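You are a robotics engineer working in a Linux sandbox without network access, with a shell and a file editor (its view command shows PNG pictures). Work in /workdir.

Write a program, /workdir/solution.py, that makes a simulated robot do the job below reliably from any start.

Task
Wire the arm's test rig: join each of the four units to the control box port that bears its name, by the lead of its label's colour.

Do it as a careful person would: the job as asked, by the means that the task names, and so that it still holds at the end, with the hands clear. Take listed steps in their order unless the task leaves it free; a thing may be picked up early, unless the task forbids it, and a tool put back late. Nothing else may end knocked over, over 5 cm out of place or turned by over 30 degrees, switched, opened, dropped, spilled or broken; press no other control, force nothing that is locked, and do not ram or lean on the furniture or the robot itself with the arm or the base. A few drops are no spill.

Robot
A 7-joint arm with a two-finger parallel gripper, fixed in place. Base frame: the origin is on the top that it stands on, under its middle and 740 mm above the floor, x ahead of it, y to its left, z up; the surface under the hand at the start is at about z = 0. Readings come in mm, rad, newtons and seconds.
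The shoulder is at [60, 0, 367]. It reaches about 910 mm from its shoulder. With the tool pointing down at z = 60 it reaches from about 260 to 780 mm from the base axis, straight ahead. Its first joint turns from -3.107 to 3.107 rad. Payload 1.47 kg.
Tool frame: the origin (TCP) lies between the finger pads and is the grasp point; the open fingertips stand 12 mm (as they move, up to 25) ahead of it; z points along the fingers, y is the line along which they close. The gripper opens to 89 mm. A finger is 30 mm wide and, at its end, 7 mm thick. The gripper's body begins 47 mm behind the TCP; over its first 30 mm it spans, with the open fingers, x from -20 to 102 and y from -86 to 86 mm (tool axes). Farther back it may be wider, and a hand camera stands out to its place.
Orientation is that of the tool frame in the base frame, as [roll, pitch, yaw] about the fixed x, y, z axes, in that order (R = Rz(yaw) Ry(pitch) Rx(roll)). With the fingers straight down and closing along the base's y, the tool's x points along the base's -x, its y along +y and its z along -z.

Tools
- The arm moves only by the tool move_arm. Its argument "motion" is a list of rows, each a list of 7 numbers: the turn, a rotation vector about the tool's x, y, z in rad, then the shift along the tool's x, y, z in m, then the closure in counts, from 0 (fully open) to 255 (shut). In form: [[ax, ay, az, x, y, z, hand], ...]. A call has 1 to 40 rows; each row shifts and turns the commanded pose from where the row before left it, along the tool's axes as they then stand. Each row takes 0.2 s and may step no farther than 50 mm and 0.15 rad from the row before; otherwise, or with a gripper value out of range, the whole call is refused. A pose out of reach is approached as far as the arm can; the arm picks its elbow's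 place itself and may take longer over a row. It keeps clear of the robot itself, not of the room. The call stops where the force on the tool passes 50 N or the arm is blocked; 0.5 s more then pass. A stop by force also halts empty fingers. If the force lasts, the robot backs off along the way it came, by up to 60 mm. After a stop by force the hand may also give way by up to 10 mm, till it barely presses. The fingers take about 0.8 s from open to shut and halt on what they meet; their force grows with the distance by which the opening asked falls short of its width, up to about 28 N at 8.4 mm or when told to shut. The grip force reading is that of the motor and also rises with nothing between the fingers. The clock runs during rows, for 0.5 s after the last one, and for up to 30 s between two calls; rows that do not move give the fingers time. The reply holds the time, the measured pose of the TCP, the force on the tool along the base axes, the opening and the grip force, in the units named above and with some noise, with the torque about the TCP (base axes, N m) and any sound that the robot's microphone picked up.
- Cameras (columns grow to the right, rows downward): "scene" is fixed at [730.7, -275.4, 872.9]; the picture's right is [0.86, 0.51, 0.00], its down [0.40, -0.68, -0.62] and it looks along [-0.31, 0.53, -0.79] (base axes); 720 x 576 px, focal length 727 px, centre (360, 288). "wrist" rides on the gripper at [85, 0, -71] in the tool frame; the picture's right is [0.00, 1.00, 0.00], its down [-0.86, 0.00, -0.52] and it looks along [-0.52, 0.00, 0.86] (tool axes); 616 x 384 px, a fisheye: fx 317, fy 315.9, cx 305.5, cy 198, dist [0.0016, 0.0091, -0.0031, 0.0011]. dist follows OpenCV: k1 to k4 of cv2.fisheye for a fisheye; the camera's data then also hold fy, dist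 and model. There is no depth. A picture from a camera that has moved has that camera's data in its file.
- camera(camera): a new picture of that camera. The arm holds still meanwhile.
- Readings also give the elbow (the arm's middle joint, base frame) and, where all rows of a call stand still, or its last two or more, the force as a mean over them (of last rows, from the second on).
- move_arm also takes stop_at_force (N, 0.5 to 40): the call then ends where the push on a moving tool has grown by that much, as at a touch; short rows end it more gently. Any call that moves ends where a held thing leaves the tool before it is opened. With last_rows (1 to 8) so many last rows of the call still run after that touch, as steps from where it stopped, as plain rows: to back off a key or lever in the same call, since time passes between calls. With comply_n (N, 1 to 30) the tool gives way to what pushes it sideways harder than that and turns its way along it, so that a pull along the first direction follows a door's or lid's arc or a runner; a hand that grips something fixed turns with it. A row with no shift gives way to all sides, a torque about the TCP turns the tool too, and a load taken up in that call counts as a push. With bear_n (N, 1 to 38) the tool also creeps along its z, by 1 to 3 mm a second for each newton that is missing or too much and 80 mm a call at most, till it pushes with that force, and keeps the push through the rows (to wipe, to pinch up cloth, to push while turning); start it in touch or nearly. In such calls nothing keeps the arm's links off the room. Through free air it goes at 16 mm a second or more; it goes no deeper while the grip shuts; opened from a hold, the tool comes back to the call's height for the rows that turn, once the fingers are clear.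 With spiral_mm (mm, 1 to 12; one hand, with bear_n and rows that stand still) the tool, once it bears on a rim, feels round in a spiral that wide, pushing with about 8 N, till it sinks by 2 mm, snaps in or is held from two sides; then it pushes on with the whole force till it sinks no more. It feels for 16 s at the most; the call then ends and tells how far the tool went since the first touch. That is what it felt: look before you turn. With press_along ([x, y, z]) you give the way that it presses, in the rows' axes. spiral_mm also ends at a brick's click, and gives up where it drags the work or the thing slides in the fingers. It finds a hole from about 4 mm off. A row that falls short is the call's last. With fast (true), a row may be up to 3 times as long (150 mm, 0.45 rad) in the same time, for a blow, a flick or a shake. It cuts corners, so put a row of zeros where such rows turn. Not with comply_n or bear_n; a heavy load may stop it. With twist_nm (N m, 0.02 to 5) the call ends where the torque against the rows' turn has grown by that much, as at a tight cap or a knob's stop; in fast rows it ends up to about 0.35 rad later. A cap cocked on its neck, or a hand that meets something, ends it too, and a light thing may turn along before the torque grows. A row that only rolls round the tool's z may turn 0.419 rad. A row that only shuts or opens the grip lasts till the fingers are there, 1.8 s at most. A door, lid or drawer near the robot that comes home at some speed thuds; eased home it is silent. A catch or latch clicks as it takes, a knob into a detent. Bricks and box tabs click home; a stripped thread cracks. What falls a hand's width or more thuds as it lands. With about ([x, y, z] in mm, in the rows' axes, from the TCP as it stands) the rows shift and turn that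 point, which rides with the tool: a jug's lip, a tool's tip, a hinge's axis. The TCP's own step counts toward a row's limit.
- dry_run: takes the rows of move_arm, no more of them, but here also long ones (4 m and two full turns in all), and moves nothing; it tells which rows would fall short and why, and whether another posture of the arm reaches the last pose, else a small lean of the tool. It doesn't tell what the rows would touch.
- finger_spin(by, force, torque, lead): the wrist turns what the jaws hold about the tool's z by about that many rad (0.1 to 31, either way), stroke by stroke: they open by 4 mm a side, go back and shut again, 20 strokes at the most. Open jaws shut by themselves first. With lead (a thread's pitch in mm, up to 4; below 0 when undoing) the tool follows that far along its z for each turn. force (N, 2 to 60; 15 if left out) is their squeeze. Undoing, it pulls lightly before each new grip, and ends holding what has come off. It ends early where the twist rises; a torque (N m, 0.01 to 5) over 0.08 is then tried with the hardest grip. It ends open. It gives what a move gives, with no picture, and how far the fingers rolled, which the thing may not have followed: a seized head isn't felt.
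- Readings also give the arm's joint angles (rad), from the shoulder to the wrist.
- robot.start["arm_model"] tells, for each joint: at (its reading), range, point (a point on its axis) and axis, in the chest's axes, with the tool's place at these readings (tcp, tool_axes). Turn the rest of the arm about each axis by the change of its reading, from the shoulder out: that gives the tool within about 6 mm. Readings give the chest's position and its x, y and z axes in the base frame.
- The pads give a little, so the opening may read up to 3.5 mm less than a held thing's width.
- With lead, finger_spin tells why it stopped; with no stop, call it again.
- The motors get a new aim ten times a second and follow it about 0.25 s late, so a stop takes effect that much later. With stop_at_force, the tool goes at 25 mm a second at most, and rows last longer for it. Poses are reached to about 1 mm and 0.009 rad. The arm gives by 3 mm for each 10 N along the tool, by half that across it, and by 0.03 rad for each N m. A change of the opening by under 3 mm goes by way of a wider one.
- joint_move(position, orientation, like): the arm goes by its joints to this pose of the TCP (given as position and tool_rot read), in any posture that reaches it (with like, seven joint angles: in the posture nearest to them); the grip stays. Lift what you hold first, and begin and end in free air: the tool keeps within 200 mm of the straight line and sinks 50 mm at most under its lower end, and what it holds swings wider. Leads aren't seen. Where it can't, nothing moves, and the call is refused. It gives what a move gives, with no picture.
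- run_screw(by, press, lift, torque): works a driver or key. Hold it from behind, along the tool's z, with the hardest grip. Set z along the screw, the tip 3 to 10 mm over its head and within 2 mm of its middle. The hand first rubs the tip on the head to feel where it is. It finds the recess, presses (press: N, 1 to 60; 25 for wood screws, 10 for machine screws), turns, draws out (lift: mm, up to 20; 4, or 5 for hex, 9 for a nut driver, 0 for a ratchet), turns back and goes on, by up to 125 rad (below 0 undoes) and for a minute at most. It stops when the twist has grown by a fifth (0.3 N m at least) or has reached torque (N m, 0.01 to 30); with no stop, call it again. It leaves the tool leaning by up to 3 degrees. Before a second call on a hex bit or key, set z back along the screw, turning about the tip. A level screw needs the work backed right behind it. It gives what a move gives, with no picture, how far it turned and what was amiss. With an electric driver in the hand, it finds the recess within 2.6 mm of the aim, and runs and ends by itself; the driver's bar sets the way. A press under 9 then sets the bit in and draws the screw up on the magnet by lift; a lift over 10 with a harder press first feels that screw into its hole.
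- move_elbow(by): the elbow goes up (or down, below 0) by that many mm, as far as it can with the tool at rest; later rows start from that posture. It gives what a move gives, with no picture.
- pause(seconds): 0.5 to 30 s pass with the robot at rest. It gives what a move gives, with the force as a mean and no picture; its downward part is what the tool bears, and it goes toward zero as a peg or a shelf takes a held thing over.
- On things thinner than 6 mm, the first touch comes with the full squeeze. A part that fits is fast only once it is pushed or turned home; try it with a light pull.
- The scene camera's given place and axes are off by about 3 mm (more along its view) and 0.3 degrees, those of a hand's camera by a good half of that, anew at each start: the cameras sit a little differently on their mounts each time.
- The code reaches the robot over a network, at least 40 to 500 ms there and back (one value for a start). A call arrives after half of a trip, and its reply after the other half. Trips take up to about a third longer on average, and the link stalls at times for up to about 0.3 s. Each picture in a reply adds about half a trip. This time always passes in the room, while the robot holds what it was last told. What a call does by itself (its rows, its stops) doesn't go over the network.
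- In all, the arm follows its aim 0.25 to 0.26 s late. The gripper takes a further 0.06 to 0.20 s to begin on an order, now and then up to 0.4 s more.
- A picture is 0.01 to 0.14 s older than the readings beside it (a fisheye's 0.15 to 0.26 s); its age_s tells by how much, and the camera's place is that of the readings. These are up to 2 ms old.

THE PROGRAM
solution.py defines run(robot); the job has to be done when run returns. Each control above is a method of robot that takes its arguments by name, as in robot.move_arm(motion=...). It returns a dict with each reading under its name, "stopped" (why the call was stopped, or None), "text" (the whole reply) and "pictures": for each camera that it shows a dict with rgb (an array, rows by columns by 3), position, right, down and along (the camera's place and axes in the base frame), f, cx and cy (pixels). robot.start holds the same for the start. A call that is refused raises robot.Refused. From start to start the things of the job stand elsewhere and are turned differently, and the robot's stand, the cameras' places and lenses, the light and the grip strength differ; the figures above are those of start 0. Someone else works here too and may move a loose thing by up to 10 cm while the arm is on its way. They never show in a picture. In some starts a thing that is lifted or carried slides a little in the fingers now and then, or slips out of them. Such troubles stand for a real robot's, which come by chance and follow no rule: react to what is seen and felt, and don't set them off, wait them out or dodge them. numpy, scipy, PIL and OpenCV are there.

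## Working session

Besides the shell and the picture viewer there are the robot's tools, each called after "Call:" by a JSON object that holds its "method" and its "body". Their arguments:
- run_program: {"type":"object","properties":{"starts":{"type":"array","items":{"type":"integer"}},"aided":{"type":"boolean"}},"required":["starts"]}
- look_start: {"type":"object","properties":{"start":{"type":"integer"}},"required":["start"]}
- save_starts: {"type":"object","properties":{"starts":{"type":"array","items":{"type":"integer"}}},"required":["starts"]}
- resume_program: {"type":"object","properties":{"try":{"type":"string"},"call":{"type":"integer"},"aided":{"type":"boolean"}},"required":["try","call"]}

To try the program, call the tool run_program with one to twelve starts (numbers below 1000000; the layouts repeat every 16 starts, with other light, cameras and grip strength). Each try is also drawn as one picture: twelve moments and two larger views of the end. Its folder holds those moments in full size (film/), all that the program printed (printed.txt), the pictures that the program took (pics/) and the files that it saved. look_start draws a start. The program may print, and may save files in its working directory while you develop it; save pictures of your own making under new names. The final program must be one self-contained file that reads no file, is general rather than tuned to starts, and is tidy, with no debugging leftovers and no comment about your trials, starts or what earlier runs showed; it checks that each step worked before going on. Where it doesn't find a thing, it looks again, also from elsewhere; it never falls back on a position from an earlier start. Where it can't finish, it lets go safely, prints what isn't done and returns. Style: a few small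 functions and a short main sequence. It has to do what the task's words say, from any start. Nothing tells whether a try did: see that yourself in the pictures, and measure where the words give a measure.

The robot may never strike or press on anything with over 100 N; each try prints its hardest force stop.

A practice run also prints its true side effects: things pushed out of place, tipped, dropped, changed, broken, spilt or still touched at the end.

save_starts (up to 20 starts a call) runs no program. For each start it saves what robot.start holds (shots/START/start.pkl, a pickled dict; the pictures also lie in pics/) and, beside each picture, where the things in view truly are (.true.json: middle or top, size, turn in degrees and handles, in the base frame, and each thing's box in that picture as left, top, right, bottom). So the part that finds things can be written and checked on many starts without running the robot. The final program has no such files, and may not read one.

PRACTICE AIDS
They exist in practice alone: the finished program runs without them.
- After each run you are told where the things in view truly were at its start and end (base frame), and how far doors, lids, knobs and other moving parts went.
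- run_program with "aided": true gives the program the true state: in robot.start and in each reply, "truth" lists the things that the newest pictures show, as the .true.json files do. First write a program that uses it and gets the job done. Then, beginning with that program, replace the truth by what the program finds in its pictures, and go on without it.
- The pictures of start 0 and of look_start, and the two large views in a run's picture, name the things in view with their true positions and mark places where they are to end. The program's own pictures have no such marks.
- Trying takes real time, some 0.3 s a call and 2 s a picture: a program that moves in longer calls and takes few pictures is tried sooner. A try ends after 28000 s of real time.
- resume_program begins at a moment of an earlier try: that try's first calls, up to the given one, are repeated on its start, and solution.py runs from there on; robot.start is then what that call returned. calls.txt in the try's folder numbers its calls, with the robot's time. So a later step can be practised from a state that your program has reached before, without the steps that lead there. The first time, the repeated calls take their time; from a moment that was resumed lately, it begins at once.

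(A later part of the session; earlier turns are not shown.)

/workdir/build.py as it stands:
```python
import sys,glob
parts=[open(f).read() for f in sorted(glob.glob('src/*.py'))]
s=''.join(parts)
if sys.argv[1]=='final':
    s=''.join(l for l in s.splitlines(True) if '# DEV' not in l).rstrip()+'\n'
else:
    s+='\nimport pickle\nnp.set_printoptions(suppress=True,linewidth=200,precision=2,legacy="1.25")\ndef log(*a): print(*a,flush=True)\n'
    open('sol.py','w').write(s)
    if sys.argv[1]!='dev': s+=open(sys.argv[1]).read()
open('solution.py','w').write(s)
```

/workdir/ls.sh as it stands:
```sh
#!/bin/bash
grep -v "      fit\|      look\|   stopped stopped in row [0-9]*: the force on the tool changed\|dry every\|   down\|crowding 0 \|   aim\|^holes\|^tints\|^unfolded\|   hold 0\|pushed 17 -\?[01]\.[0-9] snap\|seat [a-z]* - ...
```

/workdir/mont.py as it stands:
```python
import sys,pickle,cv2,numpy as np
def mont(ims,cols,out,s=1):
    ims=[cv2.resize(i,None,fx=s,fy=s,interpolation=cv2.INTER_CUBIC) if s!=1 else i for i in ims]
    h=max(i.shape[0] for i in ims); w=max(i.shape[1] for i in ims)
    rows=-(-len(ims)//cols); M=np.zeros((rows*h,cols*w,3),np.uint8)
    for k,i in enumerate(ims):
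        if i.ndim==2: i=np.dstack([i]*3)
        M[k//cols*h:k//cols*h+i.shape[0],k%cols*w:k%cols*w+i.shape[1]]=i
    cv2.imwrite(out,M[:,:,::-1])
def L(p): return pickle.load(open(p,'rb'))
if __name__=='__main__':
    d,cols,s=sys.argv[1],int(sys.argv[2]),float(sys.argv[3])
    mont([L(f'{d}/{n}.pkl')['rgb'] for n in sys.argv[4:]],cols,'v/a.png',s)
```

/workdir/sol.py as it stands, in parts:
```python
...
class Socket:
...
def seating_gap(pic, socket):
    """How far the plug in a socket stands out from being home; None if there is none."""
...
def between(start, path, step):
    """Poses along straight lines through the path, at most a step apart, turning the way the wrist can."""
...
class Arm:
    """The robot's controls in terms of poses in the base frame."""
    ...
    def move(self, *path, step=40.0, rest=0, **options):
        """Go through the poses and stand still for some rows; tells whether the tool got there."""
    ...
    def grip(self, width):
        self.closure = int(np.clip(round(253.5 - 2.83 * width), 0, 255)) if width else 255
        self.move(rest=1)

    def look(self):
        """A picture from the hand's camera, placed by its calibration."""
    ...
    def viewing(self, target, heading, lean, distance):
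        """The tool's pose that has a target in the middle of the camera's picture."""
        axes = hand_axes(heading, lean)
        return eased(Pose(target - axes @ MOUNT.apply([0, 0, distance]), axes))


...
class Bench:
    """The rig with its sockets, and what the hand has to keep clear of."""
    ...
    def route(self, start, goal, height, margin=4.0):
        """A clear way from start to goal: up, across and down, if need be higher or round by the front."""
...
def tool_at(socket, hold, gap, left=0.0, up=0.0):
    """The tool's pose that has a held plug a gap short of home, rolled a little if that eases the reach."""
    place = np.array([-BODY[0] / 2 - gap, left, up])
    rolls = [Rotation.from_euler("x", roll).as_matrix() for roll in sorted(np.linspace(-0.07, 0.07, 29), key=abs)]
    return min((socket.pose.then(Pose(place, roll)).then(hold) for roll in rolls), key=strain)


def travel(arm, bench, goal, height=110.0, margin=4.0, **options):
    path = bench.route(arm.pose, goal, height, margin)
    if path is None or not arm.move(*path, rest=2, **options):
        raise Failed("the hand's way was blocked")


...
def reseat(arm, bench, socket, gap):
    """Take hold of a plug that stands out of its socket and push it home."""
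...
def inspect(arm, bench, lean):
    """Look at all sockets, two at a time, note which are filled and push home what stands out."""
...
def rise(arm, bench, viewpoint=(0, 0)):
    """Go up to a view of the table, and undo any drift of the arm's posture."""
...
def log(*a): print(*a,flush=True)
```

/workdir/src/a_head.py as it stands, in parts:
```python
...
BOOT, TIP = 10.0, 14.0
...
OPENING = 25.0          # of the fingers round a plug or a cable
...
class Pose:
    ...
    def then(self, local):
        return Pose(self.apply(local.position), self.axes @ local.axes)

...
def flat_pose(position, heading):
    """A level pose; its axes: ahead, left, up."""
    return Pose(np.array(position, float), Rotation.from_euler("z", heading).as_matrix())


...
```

```bash
cd /workdir; cat > x4.py <<'EOF'

_insert = insert
_dropped = set()
def insert(arm, bench, socket, gripped):
    if id(socket) not in _dropped:
        _dropped.add(id(socket))
        goal = tool_at(socket, gripped, TIP + 8)
        path = bench.route(arm.pose, goal, 92, 0)
        poses = between(arm.pose, path, 20.0)
        k = int(len(poses) * np.random.uniform(0.3, 0.95))
        arm.move(*poses[1:k + 1], step=21.0)
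        arm.grip(OPENING)
        arm.grip(0)
        log("DROPPED", socket.colour, arm.pose.position, arm.width, arm.reply.get("heard"))
    return _insert(arm, bench, socket, gripped)
EOF
python3 build.py x4.py
```

```text
(no output)
```

Call:
{"method": "run_program", "body": {"starts": [0,9,14,5]}}

```text
start 0: the program ran to its end; ended at 1044 s after 556 calls; force stops 0; side effects: none; picture: runs/019_start0/film.png
truly, at the start (base frame, mm): red lead middle [361.0, 157.0, 4.0]; red plug middle [303.0, 277.0, 8.0], turned -15.0 degrees; red plug middle [390.0, 253.0, 8.0], turned -15.0 degrees; blue lead middle [315.0, 56.0, 4.0]; blue plug middle [264.0, 164.0, 8.0], turned 2.0 degrees; blue plug middle [354.0, 169.0, 8.0], turned 4.0 degrees; yellow lead middle [697.0, 84.0, 3.0]; yellow plug middle [740.0, 198.0, 8.0], turned 1.0 degrees; yellow plug middle [650.0, 196.0, 8.0], turned 1.0 degrees; green lead middle [496.0, 114.0, 3.0]; green plug middle [565.0, 213.0, 8.0], turned -13.0 degrees; green plug middle [478.0, 233.0, 8.0], turned -13.0 degrees
truly, at the end (base frame, mm): red lead middle [333.0, 230.0, 30.0]; red plug middle [195.0, 322.0, 45.0], turned 0.0 degrees; red plug middle [428.0, 322.0, 45.0], turned 0.0 degrees; blue lead middle [335.0, 213.0, 22.0]; blue plug middle [285.0, 320.0, 46.0], turned 0.0 degrees; blue plug middle [384.0, 321.0, 45.0], turned 0.0 degrees; yellow lead middle [581.0, 224.0, 23.0]; yellow plug middle [615.0, 323.0, 45.0], turned 0.0 degrees; yellow plug middle [516.0, 322.0, 45.0], turned 0.0 degrees; green lead middle [589.0, 226.0, 21.0]; green plug middle [705.0, 322.0, 45.0], turned 0.0 degrees; green plug middle [472.0, 322.0, 45.0], turned 0.0 degrees
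truly, parts that move: left wardrobe door turns from 0 (shut) to 100 (open) degrees: 0 at the start, 0 to 0 on the way, 0 at the end
] [173.2, -6.0, 643.3]
   plans 13 336
   dry every row is in reach
   tow yellow 67 [475.84  79.29   4.5 ] 59 [512.73  45.53   4.5 ] 75
   stopped stopped in row 8: the force on the tool changed by as much as was asked; the commanded pose now lies on the ro [471.64  73.49  25.88] [-0.8, -0.9, 0.8]
   down [-0.8  -0.03  0.  ] [-0.8, -0.9, 0.8]
   shut 2.8 27.8 [0.5, 1.0, 0.7]
      look [-0.32 -0.79 -0.92] 972.8 [-0.215, 0.229, 0.237, 1.997, 0.258, 0.939, 1.435] [177.0, -12.8, 638.1]
      fit yellow [537.32 142.12] 39.4 [(0.82, 4), (0.71, 0)]
step 972.8 yellow [537.32 142.12] 39 -165 4 0.82
   dry every row is in reach
   hold 0
      look [-0.32 -1.04 -1.05] 979.7 [0.105, 0.25, 0.173, 2.4, 0.288, 0.241, 2.445] [181.1, 22.2, 641.7]
      fit yellow [536.9  141.37] 40.0 [(0.86, 4), (0.76, 0)]
      look [-0.33 -0.81 -1.11] 984.9 [0.063, 0.485, 0.222, 2.361, 0.344, 0.063, 2.349] [241.1, 24.3, 602.0]
      fit yellow [536.34 141.44] 40.0 [(0.86, 4), (0.79, 0)]
   crowding 0 [0, 0, 0]
   stopped stopped in row 8: the force on the tool changed by as much as was asked; the commanded pose now lies on the ro [526.87 134.59  26.99] [-0.2, 0.1, 1.9]
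   down [-0.69  0.51 -0.7 ] [-0.2, 0.1, 1.9]
   shut 16.0 27.8 [-0.2, 0.7, -0.1]
      look [-0.46 -1.05 -1.01] 1006.4 [0.138, 0.866, 0.321, 1.667, 0.059, 0.534, 1.859] [309.9, 51.5, 519.4]
      held 0.85 [0.83 0.  ] 0.0 [-11.74   0.    19.49]
   aim [-17.92   0.29   0.8 ]
   stopped stopped in row 15: the force on the tool changed by as much as was asked; the commanded pose now lies on the r [614.84 306.95  64.99] [0.2, -0.2, -0.5]
   pushed 17 0.9 snap [-0.92 -0.1   0.5 ] [0.2, -0.2, -0.5] 16.0 1012.2 roll 0.008 0.0
      look [-0.41 -1.1  -0.96] 1016.3 [0.136, 0.745, 0.309, 1.695, 0.08, 0.632, 1.864] [293.8, 48.9, 547.7]
      seat yellow 1.5 0.83
      look [-0.41 -0.78 -0.73] 1022.0 [0.021, 0.841, 0.382, 1.529, 0.162, 0.705, 1.717] [312.5, 24.7, 526.4]
      seat green 1.5 0.74
      seat yellow 1.5 0.78
      look [-0.6  -0.78 -1.1 ] 1027.2 [-0.117, 0.452, 0.585, 2.25, 0.356, 0.367, 1.646] [230.5, 9.7, 610.8]
      seat yellow 2.5 0.8
      seat green 1.0 0.79
      look [-0.43 -0.64 -1.11] 1032.2 [-0.204, 0.288, 0.784, 2.524, 0.574, 0.246, 1.56] [183.0, 12.7, 637.7]
      seat red 1.0 0.77
      seat blue 0.5 0.83
      look [-0.54 -0.97 -0.88] 1037.6 [-0.045, -0.129, 1.103, 2.834, 1.567, 0.305, 1.136] [47.2, 46.1, 660.1]
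      seat blue 0.0 0.74
      seat red 1.5 0.76
All four leads are plugged in.
END 1044.1

start 9: the program ran to its end; ended at 964 s after 464 calls; force stops 0; side effects: none; picture: runs/019_start9/film.png
truly, at the start (base frame, mm): red lead middle [168.0, -387.0, 3.0]; red plug middle [282.0, -348.0, 8.0], turned -93.0 degrees; red plug middle [278.0, -438.0, 8.0], turned -93.0 degrees; blue lead middle [170.0, -194.0, 3.0]; blue plug middle [287.0, -219.0, 8.0], turned -124.0 degrees; blue plug middle [236.0, -293.0, 8.0], turned -124.0 degrees; yellow lead middle [78.0, -576.0, 3.0]; yellow plug middle [192.0, -619.0, 8.0], turned -89.0 degrees; yellow plug middle [190.0, -529.0, 8.0], turned -89.0 degrees; green lead middle [143.0, -541.0, 4.0]; green plug middle [260.0, -569.0, 8.0], turned -82.0 degrees; green plug middle [247.0, -480.0, 8.0], turned -82.0 degrees
truly, at the end (base frame, mm): red lead middle [228.0, -319.0, 25.0]; red plug middle [322.0, -196.0, 45.0], turned -88.0 degrees; red plug middle [322.0, -428.0, 45.0], turned -90.0 degrees; blue lead middle [213.0, -337.0, 22.0]; blue plug middle [321.0, -285.0, 45.0], turned -90.0 degrees; blue plug middle [321.0, -384.0, 45.0], turned -90.0 degrees; yellow lead middle [213.0, -564.0, 23.0]; yellow plug middle [323.0, -615.0, 45.0], turned -90.0 degrees; yellow plug middle [323.0, -516.0, 45.0], turned -90.0 degrees; green lead middle [226.0, -589.0, 21.0]; green plug middle [322.0, -705.0, 45.0], turned -90.0 degrees; green plug middle [323.0, -472.0, 45.0], turned -90.0 degrees
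 crowding 0 [0, 0, 0]
   stopped stopped in row 8: the force on the tool changed by as much as was asked; the commanded pose now lies on the ro [ 166.44 -641.45   27.4 ] [0.4, 0.5, 0.4]
   down [ 0.02 -0.09 -0.29] [0.4, 0.5, 0.4]
   shut 16.1 28.0 [-0.7, -1.0, 0.6]
DROPPED yellow [ 255.44 -622.75   92.  ] 0.0 None
Setback: the yellow plug did not go in.
      look [ 0.81 -1.42 -1.11] 890.4 [-1.977, 0.058, 0.291, 2.201, 0.3, 0.942, 1.267] [48.8, -69.3, 656.4]
      fit yellow [ 279.37 -630.47] -17.7 [(0.77, 4), (0.74, 1)]
step 890.4 yellow [ 279.37 -630.47] -18 -165 2 0.77
   dry every row is in reach
   hold 0
      look [ 0.75 -1.48 -1.05] 898.2 [-1.473, 0.752, 0.208, 1.546, 0.147, 0.707, 2.018] [94.4, -238.5, 545.3]
      fit yellow [ 279.65 -629.9 ] -15.7 [(0.86, 4), (0.77, 0)]
      look [ 0.76 -1.58 -0.91] 903.8 [-1.487, 0.906, 0.229, 1.517, 0.119, 0.599, 1.965] [96.0, -260.9, 507.9]
      fit yellow [ 279.91 -629.82] -14.6 [(0.81, 0), (0.87, 4)]
   crowding 0 [0, 0, 0]
   stopped stopped in row 8: the force on the tool changed by as much as was asked; the commanded pose now lies on the ro [ 269.46 -626.68   27.59] [-0.8, 0.0, -0.3]
   down [ 0.65  0.26 -0.1 ] [-0.8, 0.0, -0.3]
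   shut 15.9 27.7 [0.4, 0.0, 1.2]
      look [ 0.71 -1.37 -1.19] 919.4 [-1.492, 0.969, 0.276, 1.44, 0.077, 0.688, 1.74] [94.1, -266.8, 491.1]
      held 0.85 [1.64 0.82] 0.4 [-10.8    0.    20.29]
   aim [-17.84   0.21   0.81]
   stopped stopped in row 17: the force on the tool changed by as much as was asked; the commanded pose now lies on the r [ 310.71 -616.47   65.11] [-0.9, -0.2, -3.4]
   pushed 17 -0.3 snap [ 0.26 -0.2  -0.19] [-0.9, -0.2, -3.4] 15.9 927.5 roll 0.003 0.0
      look [ 0.99 -1.72 -1.13] 932.2 [-1.491, 0.855, 0.257, 1.468, 0.11, 0.771, 1.737] [95.7, -253.9, 521.7]
      seat yellow 1.0 0.84
      look [ 0.8  -1.74 -0.92] 938.8 [-1.571, 0.979, 0.304, 1.23, 0.178, 0.897, 1.625] [74.0, -271.5, 488.4]
      seat green 1.5 0.75
      seat yellow 1.0 0.78
      look [ 0.86 -1.47 -1.13] 944.6 [-1.745, 0.525, 0.485, 2.091, 0.337, 0.497, 1.52] [52.8, -190.0, 595.6]
      seat yellow 1.5 0.8
      seat green 1.0 0.78
      look [ 0.67 -1.42 -1.11] 950.0 [-1.805, 0.328, 0.607, 2.409, 0.534, 0.374, 1.414] [59.0, -138.9, 629.5]
      seat red 1.0 0.77
      seat blue 0.5 0.82
      look [ 0.44 -1.5  -1.35] 955.7 [-1.833, -0.147, 0.958, 2.847, 1.353, 0.431, 1.009] [106.2, 2.9, 660.9]
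      seat blue 1.5 0.76
      seat red 0.5 0.7
All four leads are plugged in.
END 964.2

start 14: the program ran to its end; ended at 1159 s after 624 calls; force stops 0; side effects: none; picture: runs/019_start14/film.png
truly, at the start (base frame, mm): red lead middle [382.0, -70.0, 3.0]; red plug middle [404.0, 49.0, 8.0], turned -32.0 degrees; red plug middle [480.0, 1.0, 8.0], turned -32.0 degrees; blue lead middle [255.0, -68.0, 4.0]; blue plug middle [323.0, 31.0, 8.0], turned -56.0 degrees; blue plug middle [372.0, -44.0, 8.0], turned -57.0 degrees; yellow lead middle [486.0, -373.0, 3.0]; yellow plug middle [597.0, -324.0, 8.0], turned -44.0 degrees; yellow plug middle [533.0, -261.0, 8.0], turned -44.0 degrees; green lead middle [455.0, -184.0, 3.0]; green plug middle [575.0, -199.0, 8.0], turned -75.0 degrees; green plug middle [552.0, -112.0, 8.0], turned -75.0 degrees
truly, at the end (base frame, mm): red lead middle [386.0, 9.0, 22.0]; red plug middle [366.0, 161.0, 45.0], turned -45.0 degrees; red plug middle [531.0, -4.0, 45.0], turned -45.0 degrees; blue lead middle [389.0, -16.0, 23.0]; blue plug middle [428.0, 96.0, 45.0], turned -45.0 degrees; blue plug middle [498.0, 26.0, 45.0], turned -45.0 degrees; yellow lead middle [556.0, -180.0, 24.0]; yellow plug middle [663.0, -136.0, 45.0], turned -45.0 degrees; yellow plug middle [593.0, -66.0, 45.0], turned -45.0 degrees; green lead middle [561.0, -165.0, 38.0]; green plug middle [724.0, -200.0, 44.0], turned -49.0 degrees; green plug middle [562.0, -35.0, 45.0], turned -45.0 degrees
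tool changed by as much as was asked; the commanded pose now lies on the r [417.16  86.54  65.2 ] [-0.6, -0.8, -0.5]
   pushed 17 1.0 snap [-1.04  0.41  0.35] [-0.6, -0.8, -0.5] 15.9 1067.0 roll -0.005 0.0
      look [-1.53  0.04 -1.42] 1071.5 [-0.944, 0.539, 1.274, 2.515, 2.019, -0.41, 0.464] [198.2, -104.3, 607.4]
      seat blue 0.5 0.85
      look [-1.52  0.15 -1.29] 1083.9 [-0.942, 0.122, 0.19, 2.131, 0.3, 0.906, 1.412] [120.4, -61.8, 653.7]
      fit yellow [ 603.35 -285.24] -0.9 [(0.8, 4), (0.75, 0)]
step 1083.9 yellow [ 603.35 -285.24] -1 -165 4 0.8
   dry every row is in reach
   hold 0
      look [-1.72 -0.44 -1.32] 1090.8 [-0.567, 0.543, 0.059, 1.915, 0.257, 0.449, 2.416] [224.7, -102.5, 594.3]
      fit yellow [ 602.71 -285.67] -0.6 [(0.86, 4), (0.77, 0)]
      look [-1.9   0.02 -1.18] 1096.1 [-0.592, 0.709, 0.089, 1.899, 0.25, 0.304, 2.395] [254.1, -124.4, 555.2]
      fit yellow [ 602.33 -285.67] -1.4 [(0.87, 4), (0.8, 0)]
   crowding 0 [0, 0, 0]
   stopped stopped in row 8: the force on the tool changed by as much as was asked; the commanded pose now lies on the ro [ 589.8  -286.78   27.32] [-0.3, -0.2, 0.2]
   down [-1.07 -1.39 -0.37] [-0.3, -0.2, 0.2]
   shut 16.1 26.1 [0.3, 0.6, 0.1]
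      look [-1.88 -0.01 -1.41] 1119.8 [-0.595, 0.796, 0.295, 1.794, 0.103, 0.464, 1.871] [268.3, -122.8, 531.1]
      held 0.84 [-0.8  0. ] 0.0 [-12.32  -0.    19.72]
   aim [-18.28   0.27   0.68]
   stopped stopped in row 16: the force on the tool changed by as much as was asked; the commanded pose now lies on the r [ 651.12 -145.91   64.79] [-0.5, -0.9, -2.0]
   pushed 17 0.2 snap [-0.24  0.91  0.08] [-0.5, -0.9, -2.0] 16.1 1127.1 roll 0.003 0.0
      look [-1.29  0.1  -1.32] 1131.3 [-0.613, 0.672, 0.295, 1.813, 0.141, 0.574, 1.855] [250.3, -115.3, 564.1]
      seat yellow 1.0 0.81
      look [-1.9   0.09 -1.36] 1137.2 [-0.744, 0.744, 0.37, 1.698, 0.229, 0.623, 1.693] [241.4, -143.0, 551.7]
      seat green 2.5 0.57
      seat yellow 2.5 0.78
      look [-1.49  0.14 -1.67] 1142.4 [-0.869, 0.396, 0.599, 2.339, 0.438, 0.323, 1.621] [178.8, -99.4, 623.3]
      seat yellow 2.0 0.79
      seat green 1.0 0.76
      look [-1.63 -0.16 -1.7 ] 1147.3 [-0.977, 0.239, 0.859, 2.588, 0.745, 0.202, 1.491] [153.4, -62.6, 645.9]
      seat red 2.0 0.78
      seat blue 0.5 0.81
      look [-1.67  0.27 -1.62] 1153.1 [-0.579, -0.169, 1.002, 2.875, 1.667, 0.278, 1.18] [65.3, 51.7, 661.7]
      seat blue 1.0 0.75
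      seat red 2.0 0.76
All four leads are plugged in.
END 1159.0

start 5: the program ran to its end; ended at 725 s after 456 calls; force stops 0; side effects: none; picture: runs/019_start5/film.png
truly, at the start (base frame, mm): red lead middle [342.0, 169.0, 3.0]; red plug middle [297.0, 281.0, 8.0], turned 0.0 degrees; red plug middle [387.0, 281.0, 8.0], turned 0.0 degrees; blue lead middle [245.0, 96.0, 3.0]; blue plug middle [172.0, 190.0, 8.0], turned 18.0 degrees; blue plug middle [257.0, 215.0, 8.0], turned 10.0 degrees; yellow lead middle [638.0, 95.0, 3.0]; yellow plug middle [711.0, 190.0, 8.0], turned -16.0 degrees; yellow plug middle [625.0, 216.0, 8.0], turned -16.0 degrees; green lead middle [517.0, 99.0, 3.0]; green plug middle [556.0, 215.0, 8.0], turned 3.0 degrees; green plug middle [467.0, 209.0, 8.0], turned 4.0 degrees
truly, at the end (base frame, mm): red lead middle [312.0, 226.0, 21.0]; red plug middle [195.0, 322.0, 45.0], turned 0.0 degrees; red plug middle [428.0, 322.0, 45.0], turned 0.0 degrees; blue lead middle [336.0, 213.0, 23.0]; blue plug middle [285.0, 321.0, 45.0], turned 0.0 degrees; blue plug middle [384.0, 321.0, 45.0], turned 0.0 degrees; yellow lead middle [563.0, 214.0, 23.0]; yellow plug middle [615.0, 323.0, 45.0], turned 0.0 degrees; yellow plug middle [516.0, 323.0, 45.0], turned 0.0 degrees; green lead middle [587.0, 225.0, 23.0]; green plug middle [705.0, 322.0, 45.0], turned -1.0 degrees; green plug middle [472.0, 322.0, 45.0], turned 0.0 degrees
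 39.4 [(0.85, 4), (0.76, 0)]
      look [ 1.13  0.4  -1.44] 644.7 [0.389, 0.874, -0.143, 1.583, 0.478, 0.473, 2.361] [303.6, 91.0, 514.4]
      fit yellow [709.15 192.78] 38.6 [(0.85, 4), (0.79, 0)]
   crowding 0 [0, 0, 0]
   stopped stopped in row 8: the force on the tool changed by as much as was asked; the commanded pose now lies on the ro [700.23 185.6   26.96] [0.2, -0.1, -0.2]
   down [ 0.04 -0.04 -0.74] [0.2, -0.1, -0.2]
   shut 16.1 27.3 [0.0, 0.2, 1.0]
DROPPED yellow [663.43 230.8   91.36] 0.0 None
Setback: the yellow plug did not go in.
      look [ 1.01  0.39 -1.34] 669.6 [0.201, -0.155, -0.18, 2.445, 0.311, 0.866, 1.388] [68.3, -6.6, 664.3]
      fit yellow [657.23 263.89] 62.9 [(0.76, 4), (0.73, 1)]
step 669.6 yellow [657.23 263.89] 63 -165 1 0.76
   dry every row is in reach
   hold 0
      look [ 1.16  0.62 -1.65] 675.0 [0.442, 0.67, -0.091, 1.681, 0.419, 0.623, 2.103] [264.1, 91.4, 564.9]
      fit yellow [657.3  264.47] 64.3 [(0.86, 4), (0.77, 0)]
      look [ 1.29  0.42 -1.4 ] 679.2 [0.41, 0.817, -0.04, 1.656, 0.466, 0.501, 2.016] [290.1, 100.9, 527.8]
      fit yellow [657.37 264.63] 64.9 [(0.86, 4), (0.8, 0)]
   crowding 0 [0, 0, 0]
   down [ 0.28  0.37 -0.89] [-0.2, -0.1, 1.9]
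   shut 15.9 27.9 [-1.0, -0.2, 3.7]
      look [ 1.36  0.36 -1.34] 693.6 [0.365, 0.841, 0.066, 1.649, 0.394, 0.571, 1.658] [298.7, 93.3, 522.0]
      held 0.82 [0.82 0.  ] 0.0 [-10.99   0.    19.4 ]
   aim [-17.73   0.06   0.66]
   stopped stopped in row 16: the force on the tool changed by as much as was asked; the commanded pose now lies on the r [616.46 309.56  64.76] [0.2, -1.4, 0.8]
   pushed 17 0.1 snap [-0.13 -0.23  0.36] [0.2, -1.4, 0.8] 15.9 699.5 roll 0.003 0.0
      look [ 1.13  0.31 -1.4 ] 703.0 [0.372, 0.724, 0.038, 1.681, 0.38, 0.663, 1.677] [277.4, 88.9, 550.7]
      seat yellow 1.0 0.83
      look [ 1.21  0.56 -1.23] 707.6 [0.241, 0.798, 0.101, 1.517, 0.457, 0.761, 1.555] [298.0, 62.8, 533.8]
      seat green 0.5 0.68
      seat yellow 1.0 0.78
      look [ 1.36  0.73 -1.45] 712.0 [0.253, 0.398, 0.229, 2.22, 0.668, 0.431, 1.429] [213.9, 48.9, 617.4]
      seat yellow 1.5 0.8
      seat green 0.5 0.77
      look [ 0.77  0.47 -1.27] 716.0 [0.246, 0.229, 0.361, 2.491, 0.901, 0.323, 1.316] [165.7, 47.6, 643.0]
      seat red 1.5 0.77
      seat blue 1.0 0.8
      look [ 1.65  0.57 -1.39] 720.4 [0.424, -0.099, 0.628, 2.854, 1.538, 0.25, 1.141] [57.3, 33.6, 666.2]
      seat blue 1.0 0.76
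      seat red 1.0 0.72
All four leads are plugged in.
END 725.1
```

```bash
cd /workdir; for s in 0 14 9; do echo "== $s"; ./ls.sh 019_start$s 130 | grep -v "^fit\|crowding\|plans"; done
```

```text
== 0
step 38.9 red [302.33 274.05] 79 255 0 0.72
DROPPED red [195.17 285.56  92.69] 0.2 None
Setback: the red plug did not go in.
step 75.3 red [389.56 259.61] 53 22 0 0.72
DROPPED red [427.34 286.93  93.09] 0.1 None
Setback: the red plug did not go in.
step 117.0 red [204.61 302.29] 118 255 1 0.69
step 168.2 red [431.45 310.14] 50 22 1 0.8
   hold None
   tow red 61 [396.28 258.06   4.5 ] 76 [421.85 135.7    4.5 ] 95
   shut 3.7 27.8 [0.8, -0.6, 0.0]
step 198.0 red [445.12 195.59] 36 22 2 0.75
   tow red 67 [408.36 163.33   4.5 ] 56 [386.93 118.15   4.5 ] 56
   shut 2.9 27.5 [0.7, 0.2, -0.4]
step 237.9 red [422.69 156.85] 33 22 3 0.76
   tow red 67 [370.89  99.92   4.5 ] 71 [364.   50.4   4.5] 64
   shut 0.0 22.2 [0.7, -0.9, -0.5]
Setback: the red cable could not be drawn.
step 267.2 green [565.25 209.69] 73 -255 0 0.69
DROPPED green [687.96 276.73  90.75] 0.0 None
Setback: the green plug did not go in.
step 306.9 green [688.75 307.08] 71 -255 1 0.67
      held 0.78 [ 0.83 -2.48] -1.2 [-11.77   0.    19.86]
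step 354.3 green [486.19 237.75] 134 -22 0 0.69
DROPPED green [485.42 250.39  90.85] 0.0 None
Setback: the green plug did not go in.
step 392.5 green [493.52 285.71] 128 -22 1 0.68
step 444.6 blue [339.97 152.  ] 82 66 0 0.79
DROPPED blue [371.92 248.76  91.74] 0.0 None
Setback: the blue plug did not go in.
step 483.5 blue [366.65 254.82] 94 66 1 0.68
step 532.2 blue [232.31 152.83] 138 165 0 0.7
DROPPED blue [244.27 168.31  91.45] 0.1 None
Setback: the blue plug did not go in.
step 573.0 blue [223.96 193.83] 139 165 1 0.64
      held 0.67 [0.   2.46] 1.2 [-11.76   0.    21.22]
step 625.0 yellow [650.17 192.97] 90 -66 0 0.68
   tow yellow 67 [649.47 128.59   4.5 ] 86 [659.59  79.62   4.5 ] 96
   shut 3.5 28.0 [-0.5, -0.1, -0.6]
step 665.4 yellow [647.21 147.77] 100 -66 1 0.77
DROPPED yellow [576.55 219.49  90.47] 0.1 None
Setback: the yellow plug did not go in.
step 704.6 yellow [585.62 229.34] 90 -66 2 0.78
step 752.8 yellow [730.61 201.46] 33 -165 0 0.75
DROPPED yellow [689.19 222.43  92.35] 0.1 None
Setback: the yellow plug did not go in.
step 791.5 yellow [707.65 245.25] 38 -165 1 0.53
   tow yellow 54 [607.51 141.26   4.5 ] 33 [447.35  70.74   4.5 ] 31
   shut 3.1 27.6 [0.0, -0.2, -0.2]
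Setback: the yellow cable could not be drawn.
step 840.2 yellow [573.98 199.01] 43 -165 2 0.74
   tow yellow 64 [509.22 128.04   4.5 ] 55 [513.89  53.19   4.5 ] 72
   shut 3.2 27.8 [0.7, -0.6, -0.5]
step 881.2 red [420.22 159.19] 23 22 4 0.74
   hold 4
      held 0.77 [0.   2.62] 2.4 [-10.8   -0.    20.04]
   pushed 17 2.6 snap [-2.6   0.15  0.02] [-0.1, -1.7, 0.1] 15.9 927.1 roll 0.0 -0.0
step 944.4 yellow [541.73 147.18] 37 -165 3 0.81
   tow yellow 67 [475.84  79.29   4.5 ] 59 [512.73  45.53   4.5 ] 75
   shut 2.8 27.8 [0.5, 1.0, 0.7]
step 972.8 yellow [537.32 142.12] 39 -165 4 0.82
All four leads are plugged in.
END 1044.1
== 14
step 39.6 red [402.34  47.3 ] 61 255 0 0.72
DROPPED red [395.14  38.08  91.21] 0.0 None
Setback: the red plug did not go in.
step 86.5 red [407.87  61.81] 59 255 1 0.72
step 148.1 red [479.11   4.96] 28 22 0 0.75
DROPPED red [504.19 -29.58  78.31] 0.2 None
Setback: the red plug did not go in.
step 185.6 red [509.34   2.31] 12 22 1 0.79
   hold None
   tow red 62 [446.72 -10.11   4.5 ] 18 [ 400.93 -126.43    4.5 ] 60
   shut 3.5 25.4 [0.0, -0.4, -1.1]
step 218.8 red [ 458.78 -106.81] 9 22 2 0.75
step 272.4 green [ 571.9  -199.35] 16 -255 0 0.72
DROPPED green [ 637.97 -215.52   93.41] 0.0 None
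Setback: the green plug did not go in.
step 316.3 green [ 669.57 -247.01] 12 -255 1 0.68
   pushed 17 11.6 None [-11.64  -0.22  -0.41] [-3.9, 1.4, 2.3] 15.6 357.9 roll 0.003 0.0
step 380.5 green [ 531.04 -259.88] 38 -22 0 0.56
Setback: no way was found to draw the green plug into the open.
step 406.8 green [ 566.16 -110.94] 63 -22 1 0.67
DROPPED green [545.03 -84.41  93.01] 0.3 None
Setback: the green plug did not go in.
step 449.2 green [587.29 -80.06] 71 -22 2 0.71
   hold 1
      held 0.62 [-1.59 -2.39] -1.1 [-15.08   0.    20.24]
step 498.1 blue [396.04 -21.39] 39 66 0 0.77
DROPPED blue [438.17  -7.86  89.13] 0.0 None
Setback: the blue plug did not go in.
step 537.7 blue [416.94  13.66] 63 66 1 0.65
      held 0.65 [-0.81 -2.43] -1.2 [-11.17   0.    19.66]
step 594.7 blue [334.44  35.75] 47 165 0 0.67
   tow blue 63 [296.04 -14.67   4.5 ] 63 [ 332.26 -107.89    4.5 ] 98
   shut 3.3 26.0 [0.0, -0.4, 0.8]
step 638.3 blue [319.71 -41.95] 103 165 1 0.73
DROPPED blue [336.92 -33.13  91.89] 0.0 None
Setback: the blue plug did not go in.
step 684.6 blue [322.56  -5.74] 99 165 2 0.7
   tow blue 67 [333.04 -54.67   4.5 ] 101 [ 326.36 -104.22    4.5 ] 91
   shut 3.3 26.1 [0.4, 0.1, 0.4]
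step 727.3 blue [318.2  -50.01] 104 165 3 0.67
   tow blue 67 [ 336.98 -110.96    4.5 ] 104 [ 322.15 -158.71    4.5 ] 89
   shut 3.5 25.7 [-0.4, -0.7, -0.6]
step 754.5 yellow [ 544.67 -249.03] 47 -66 0 0.78
DROPPED yellow [569.66 -92.42  77.67] 0.0 None
Setback: the yellow plug did not go in.
step 796.6 yellow [578.   -77.24] 41 -66 1 0.71
step 851.9 yellow [ 601.08 -316.9 ] -24 -165 0 0.75
DROPPED yellow [ 607.4  -254.53   89.97] 0.2 None
Setback: the yellow plug did not go in.
step 898.6 yellow [ 630.4  -193.76] 19 -165 1 0.76
   tow yellow 67 [ 585.99 -210.2     4.5 ] 22 [ 550.3  -245.21    4.5 ] 36
   shut 3.6 25.9 [-0.4, -0.7, 1.0]
Setback: the yellow cable could not be drawn.
step 942.2 yellow [ 617.78 -215.14] 20 -165 2 0.79
   tow yellow 65 [ 527.65 -250.53    4.5 ] 21 [ 528.02 -300.53    4.5 ] 46
   shut 3.2 25.9 [-0.4, -0.5, 1.0]
step 985.4 yellow [ 596.9 -243.3] 15 -165 3 0.79
   tow yellow 67 [ 535.24 -259.67    4.5 ] 23 [ 549.48 -307.6     4.5 ] 56
   shut 3.7 25.9 [-0.1, -0.4, -0.1]
step 1016.1 blue [299.21 -98.73] 123 165 4 0.71
step 1083.9 yellow [ 603.35 -285.24] -1 -165 4 0.8
      seat green 2.5 0.57
All four leads are plugged in.
END 1159.0
== 9
step 42.5 red [ 281.2  -348.56] 1 255 0 0.69
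DROPPED red [ 277.98 -272.77   92.55] 0.0 None
Setback: the red plug did not go in.
step 86.4 red [ 300.65 -274.68] 7 255 1 0.67
      held 0.66 [ 0.82 -2.45] -1.2 [-11.65   0.    19.48]
step 139.6 red [ 280.69 -431.22] -43 22 0 0.7
DROPPED red [ 287.17 -429.11   77.51] 0.0 None
Setback: the red plug did not go in.
step 181.9 red [ 314.57 -406.1 ] -36 22 1 0.78
   hold None
   tow red 63 [ 263.88 -367.42    4.5 ] -31 [ 146.38 -410.07    4.5 ] 11
   shut 3.5 28.1 [0.0, 0.1, 0.4]
step 216.0 red [ 152.2  -425.97] -59 22 2 0.75
step 271.1 green [ 258.85 -571.27] 5 -255 0 0.69
DROPPED green [ 288.6  -705.68   91.24] 0.2 None
Setback: the green plug did not go in.
step 313.4 green [ 304.78 -633.85] -3 -255 1 0.64
   pushed 17 3.9 None [-3.91 -0.32  0.29] [-0.3, -2.0, -1.5] 16.0 356.9 roll -0.053 -0.055
   pushed 27 -0.1 snap [ 0.09 -0.03  0.29] [-0.8, 1.4, -0.4] 16.0 360.2 roll -0.06 -0.055
step 374.3 green [ 248.04 -485.51] 14 -22 0 0.62
DROPPED green [ 249.31 -485.94   92.12] 0.1 None
Setback: the green plug did not go in.
step 413.8 green [ 276.2  -497.54] 39 -22 1 0.67
step 467.6 blue [ 237.28 -294.04] -30 66 0 0.7
DROPPED blue [ 237.42 -305.24   91.33] 0.0 None
Setback: the blue plug did not go in.
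step 510.0 blue [ 251.61 -315.59] -33 66 1 0.7
step 563.3 blue [ 292.61 -223.87] 17 165 0 0.74
DROPPED blue [ 284.08 -262.77   92.78] 0.2 None
Setback: the blue plug did not go in.
step 603.8 blue [ 314.13 -258.36] 11 165 1 0.67
step 654.2 yellow [ 189.34 -531.48] 2 -66 0 0.81
   tow yellow 67 [ 141.18 -532.47    4.5 ] -1 [ 115.51 -575.38    4.5 ] 37
   shut 3.0 27.9 [-0.3, -0.3, -0.2]
step 699.6 yellow [ 154.43 -544.52] 37 -66 1 0.8
DROPPED yellow [ 287.74 -517.48   92.32] 0.0 None
Setback: the yellow plug did not go in.
step 741.4 yellow [ 207.03 -625.43] -24 -165 0 0.67
   tow yellow 66 [ 148.36 -600.94    4.5 ] -17 [  87.2  -644.35    4.5 ] 16
   shut 3.7 27.8 [0.3, 0.5, 0.6]
step 791.4 yellow [ 243.09 -543.83] 5 -66 2 0.76
step 846.3 yellow [ 174.25 -650.43] -49 -165 1 0.75
DROPPED yellow [ 255.44 -622.75   92.  ] 0.0 None
Setback: the yellow plug did not go in.
step 890.4 yellow [ 279.37 -630.47] -18 -165 2 0.77
All four leads are plugged in.
END 964.2
```

View /workdir/runs/019_start14/film.png

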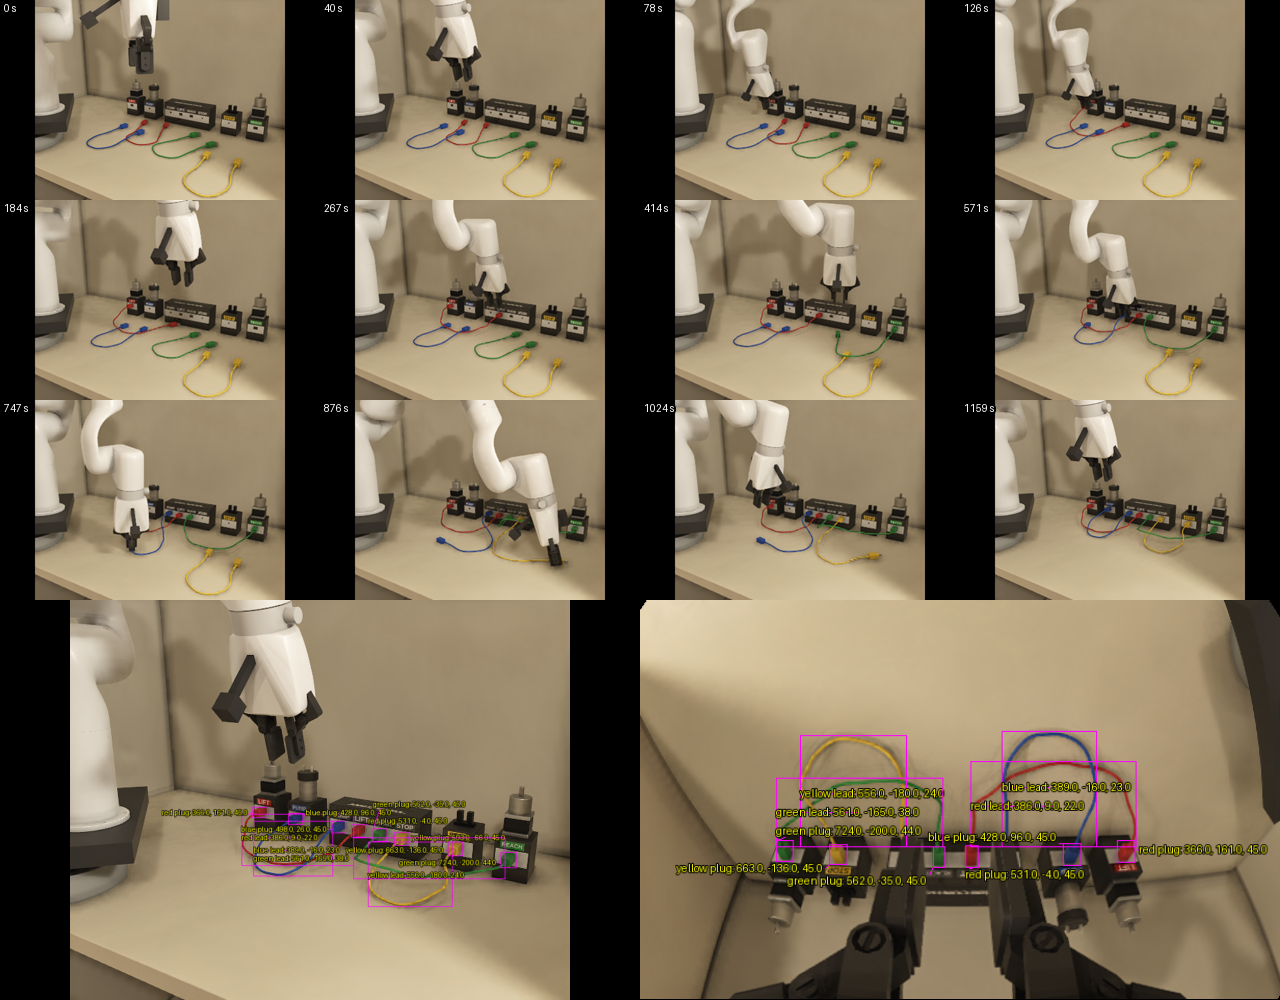

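```bash
cd /workdir; head -30 runs/019_start14/printed.txt | grep "^fit" ; grep -n "seat green" runs/019_start14/printed.txt; tail -32 runs/019_start14/calls.txt | cut -c1-150; ls runs/019_start14/pics | tail -12; cat x3.py | head -40; cat dv.py
grep -h "      seat " runs/01[678]_start*/printed.txt | awk '{print $4}' | sort -n | uniq -c | head -30
```

```text
fit [-0.5   0.49 -1.12 -3.45  1.78 -0.72] rms 0.12 [553.7 -11.1   0. ] 45.01 [[-0.1, -255.1], [0.0, -165.1], [0.0, -66.0], [0.1, -21.9], [0.1, 22.1], [-0.0, 66.2], [-0.0, 165.2], [-0.0, 255.1]] [121, 17, 17, 120, 122, 35, 35, 121]
135:      seat green 0.5 0.84
184:      seat green 0.0 0.8
420:      seat green 2.5 0.57
424:      seat green 1.0 0.76
593 1098.9 s move_arm
594 1100.2 s move_arm
595 1101.4 s move_arm
596 1102.7 s move_arm
597 1103.9 s move_arm
598 1106.6 s move_arm
599 1108.1 s move_arm
600 1118.4 s move_arm
601 1119.8 s pause
602 1120.1 s camera
603 1121.7 s move_arm
604 1123.0 s move_arm
605 1127.1 s move_arm
606 1128.3 s move_arm
607 1130.0 s move_arm
608 1131.3 s pause
609 1131.7 s camera
610 1133.8 s move_arm
611 1135.8 s move_arm
612 1137.2 s pause
613 1137.6 s camera
614 1141.0 s move_arm
615 1142.4 s pause
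616 1142.8 s camera
617 1145.9 s move_arm
618 1147.3 s pause
619 1147.6 s camera
620 1151.8 s move_arm
621 1153.1 s pause
622 1153.5 s camera
623 1157.3 s move_arm
624 1159.0 s joint_move
658_wrist.json
658_wrist.png
665_wrist.json
665_wrist.png
669_wrist.json
669_wrist.png
673_wrist.json
673_wrist.png
676_wrist.json
676_wrist.png
679_wrist.json
679_wrist.png

def run(robot):
    arm = Arm(robot)
    row = find_row(Picture(robot.start["pictures"]["scene"]))
    if row.position[1] > 0:
        row, left = flat_pose([450.7, 235.9, 0], np.pi / 2), 255
    else:
        row, left = flat_pose([335.8, -451.7, 0], 0), -255
    arm.unfold(overview(row)); arm.look(); arm.grip(16)
    socket = Socket(row.then(flat_pose([0, left, 45], 0)), True)
    lying = flat_pose(UP * 7.5, 0)
    for rev in (0, 1):
      for lean in (0.1, 0.26, 0.38, 0.5, 0.62, 0.75):
        g = plug_grasp(Plug("red", lying), lean)
        if rev: g = Pose(g.position, hand_axes(np.pi, -lean))
        held = g.inverse().then(lying)
        for roll in (0, 0.04, 0.08):
            s = Socket(socket.pose.then(Pose(np.zeros(3), Rotation.from_euler("x", roll * np.sign(left)).as_matrix())), True)
            if left < 0: s = Socket(socket.pose.then(Pose(np.zeros(3), Rotation.from_euler("x", -roll).as_matrix())), True)
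            a, b = tool_at(s, held, 22), tool_at(s, held, -6)
            mid = Pose(arm.pose.position, hand_axes(heading_of(row.axes[:, 0]) + 1.6 * rev, 0))
            r = robot.dry_run(motion=arm._rows([mid, a.at_least(200), a, b], 120))
            print(rev, lean, roll, r["text"][:200])
    if left > 0:
        for dx in (0, -5, -10, -15, -20, -30, -50):
            g = plug_grasp(Plug("red", lying), 0.26); held = g.inverse().then(lying)
            a = tool_at(socket, held, 22, -dx)
            print(dx, a.position, robot.dry_run(motion=arm._rows([a.at_least(200), a], 120))["text"][:200])
        a = tool_at(socket, held, 22, -12)
        arm.move(a.at_least(200), a.at_least(110), rest=1)
        arm.move(a, step=3, stop_at_force=3)
        print(arm.pose.position, a.position, arm.reply["force"])
        robot.camera(camera="scene"); arm.look()
        arm.move(tool_at(socket, held, 22, 10), step=1, stop_at_force=3)
        print(arm.pose.position, arm.reply["force"], arm.reply["text"])
        robot.camera(camera="scene"); arm.look()
        arm.move(a.shifted([10, 0, 0]), a.shifted([10, 0, 150]))
import glob,json,cv2,numpy as np,os
from mont import mont
def pics(run,cam='wrist'):
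    out={}
    for f in sorted(glob.glob(f'runs/{run}/pics/*_{cam}.png')):
        d=json.load(open(f[:-4]+'.json')); d['rgb']=cv2.imread(f)[:,:,::-1].copy(); out[int(os.path.basename(f).split('_')[0])]=d
    return out
def show(run,idx,cols=3,s=1,gain=None,out='v/a.png'):
    P=pics(run); ims=[]
    for i in idx:
        im=P[i]['rgb']; im=np.clip(im*(gain or 150/np.percentile(im,80)),0,255).astype(np.uint8); cv2.putText(im,str(i),(5,20),0,.7,(255,255,255),2); ims.append(im)
    mont(ims,cols,out,s)
if __name__=='__main__':
    import sys
    show(sys.argv[1],list(map(int,sys.argv[4:])),int(sys.argv[2]),float(sys.argv[3]))
      1 -0.23
      3 0.66
      5 0.67
      4 0.68
      2 0.69
      4 0.7
      6 0.71
     16 0.72
      7 0.73
      9 0.74
     19 0.75
     27 0.76
     45 0.77
     41 0.78
     25 0.79
     23 0.8
     22 0.81
     51 0.82
     56 0.83
     25 0.84
     17 0.85
     14 0.86
```

```bash
cd /workdir; cat > x5.py <<'EOF'

def run(robot):
    arm = Arm(robot)
    x = np.array([-0.5, 0.49, -1.12, -3.45, 1.78, -0.72])
    arm.mount_error = Pose(x[:3], Rotation.from_rotvec(x[3:6] / 500).as_matrix())
    row = flat_pose([553.7, -11.1, 0], np.radians(45.01))
    cols = "green yellow yellow green red blue blue red".split()
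    sockets = [Socket(row.then(flat_pose([0, l, 45], 0)), c in ("red", "green"), c, True) for l, c in zip((-255.1, -165.1, -66, -21.9, 22.1, 66.2, 165.2, 255.1), cols)]
    bench = Bench(row, sockets)
    arm.grip(OPENING)
    arm.look()
    s = sockets[0]
    for lean, dist in ((0.4, 200), (0.3, 200), (0.15, 160)):
        travel(arm, bench, arm.viewing(s.pose.position - 14 * bench.inward, bench.heading, lean, dist))
        gap = seating_gap(arm.look(), s)
    reseat(arm, bench, s, gap or 2)
    inspect(arm, bench, 0.4)
    rise(arm, bench)
EOF
python3 build.py x5.py; python3 dv.py 019_start14 2 1.5 665 669
```

```text
(no output)
```

Call:
{"method": "resume_program", "body": {"try": "019_start14", "call": 624}}

```text
start 14: the program crashed; ended at 1163 s after 9 calls; force stops 0; side effects: none; picture: runs/020_start14/film.png
truly, at the start (base frame, mm): red lead middle [382.0, -70.0, 3.0]; red plug middle [404.0, 49.0, 8.0], turned -32.0 degrees; red plug middle [480.0, 1.0, 8.0], turned -32.0 degrees; blue lead middle [255.0, -68.0, 4.0]; blue plug middle [323.0, 31.0, 8.0], turned -56.0 degrees; blue plug middle [372.0, -44.0, 8.0], turned -57.0 degrees; yellow lead middle [486.0, -373.0, 3.0]; yellow plug middle [597.0, -324.0, 8.0], turned -44.0 degrees; yellow plug middle [533.0, -261.0, 8.0], turned -44.0 degrees; green lead middle [455.0, -184.0, 3.0]; green plug middle [575.0, -199.0, 8.0], turned -75.0 degrees; green plug middle [552.0, -112.0, 8.0], turned -75.0 degrees
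truly, at the end (base frame, mm): red lead middle [324.0, 0.0, 15.0]; red plug middle [366.0, 161.0, 45.0], turned -45.0 degrees; red plug middle [449.0, -66.0, 8.0], turned -71.0 degrees; blue lead middle [311.0, -81.0, 4.0]; blue plug middle [329.0, 37.0, 8.0], turned -36.0 degrees; blue plug middle [419.0, -18.0, 8.0], turned -37.0 degrees; yellow lead middle [494.0, -232.0, 3.0]; yellow plug middle [609.0, -329.0, 8.0], turned -106.0 degrees; yellow plug middle [578.0, -101.0, 8.0], turned -47.0 degrees; green lead middle [501.0, -240.0, 5.0]; green plug middle [615.0, -214.0, 8.0], turned -50.0 degrees; green plug middle [546.0, -110.0, 8.0], turned -33.0 degrees
      look [-1.27  0.08 -1.41] 1152.9 [-0.557, -0.274, -0.185, 2.56, 0.284, 0.855, 1.429] [30.2, 7.9, 662.9]
      look [-1.81  0.31 -1.59] 1158.5 [-0.426, 0.838, -0.052, 1.442, 0.583, 0.817, 1.504] [287.7, -109.0, 524.2]
      seat green 0.0 -0.22
      look [-1.47  0.03 -1.69] 1162.7 [-0.349, 0.867, -0.117, 1.36, 0.49, 0.869, 1.627] [299.6, -95.0, 518.5]
      seat green 0.5 -0.22
Traceback (most recent call last):
  File "solution.py", line 976, in run
    travel(arm, bench, arm.viewing(s.pose.position - 14 * bench.inward, bench.heading, lean, dist))
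    ~~~~~~^^^^^^^^^^^^^^^^^^^^^^^^^^^^^^^^^^^^^^^^^^^^^^^^^^^^^^^^^^^^^^^^^^^^^^^^^^^^^^^^^^^^^^^^^
  File "solution.py", line 647, in travel
    raise Failed("the hand's way was blocked")
<run_path>.Failed: the hand's way was blocked
```

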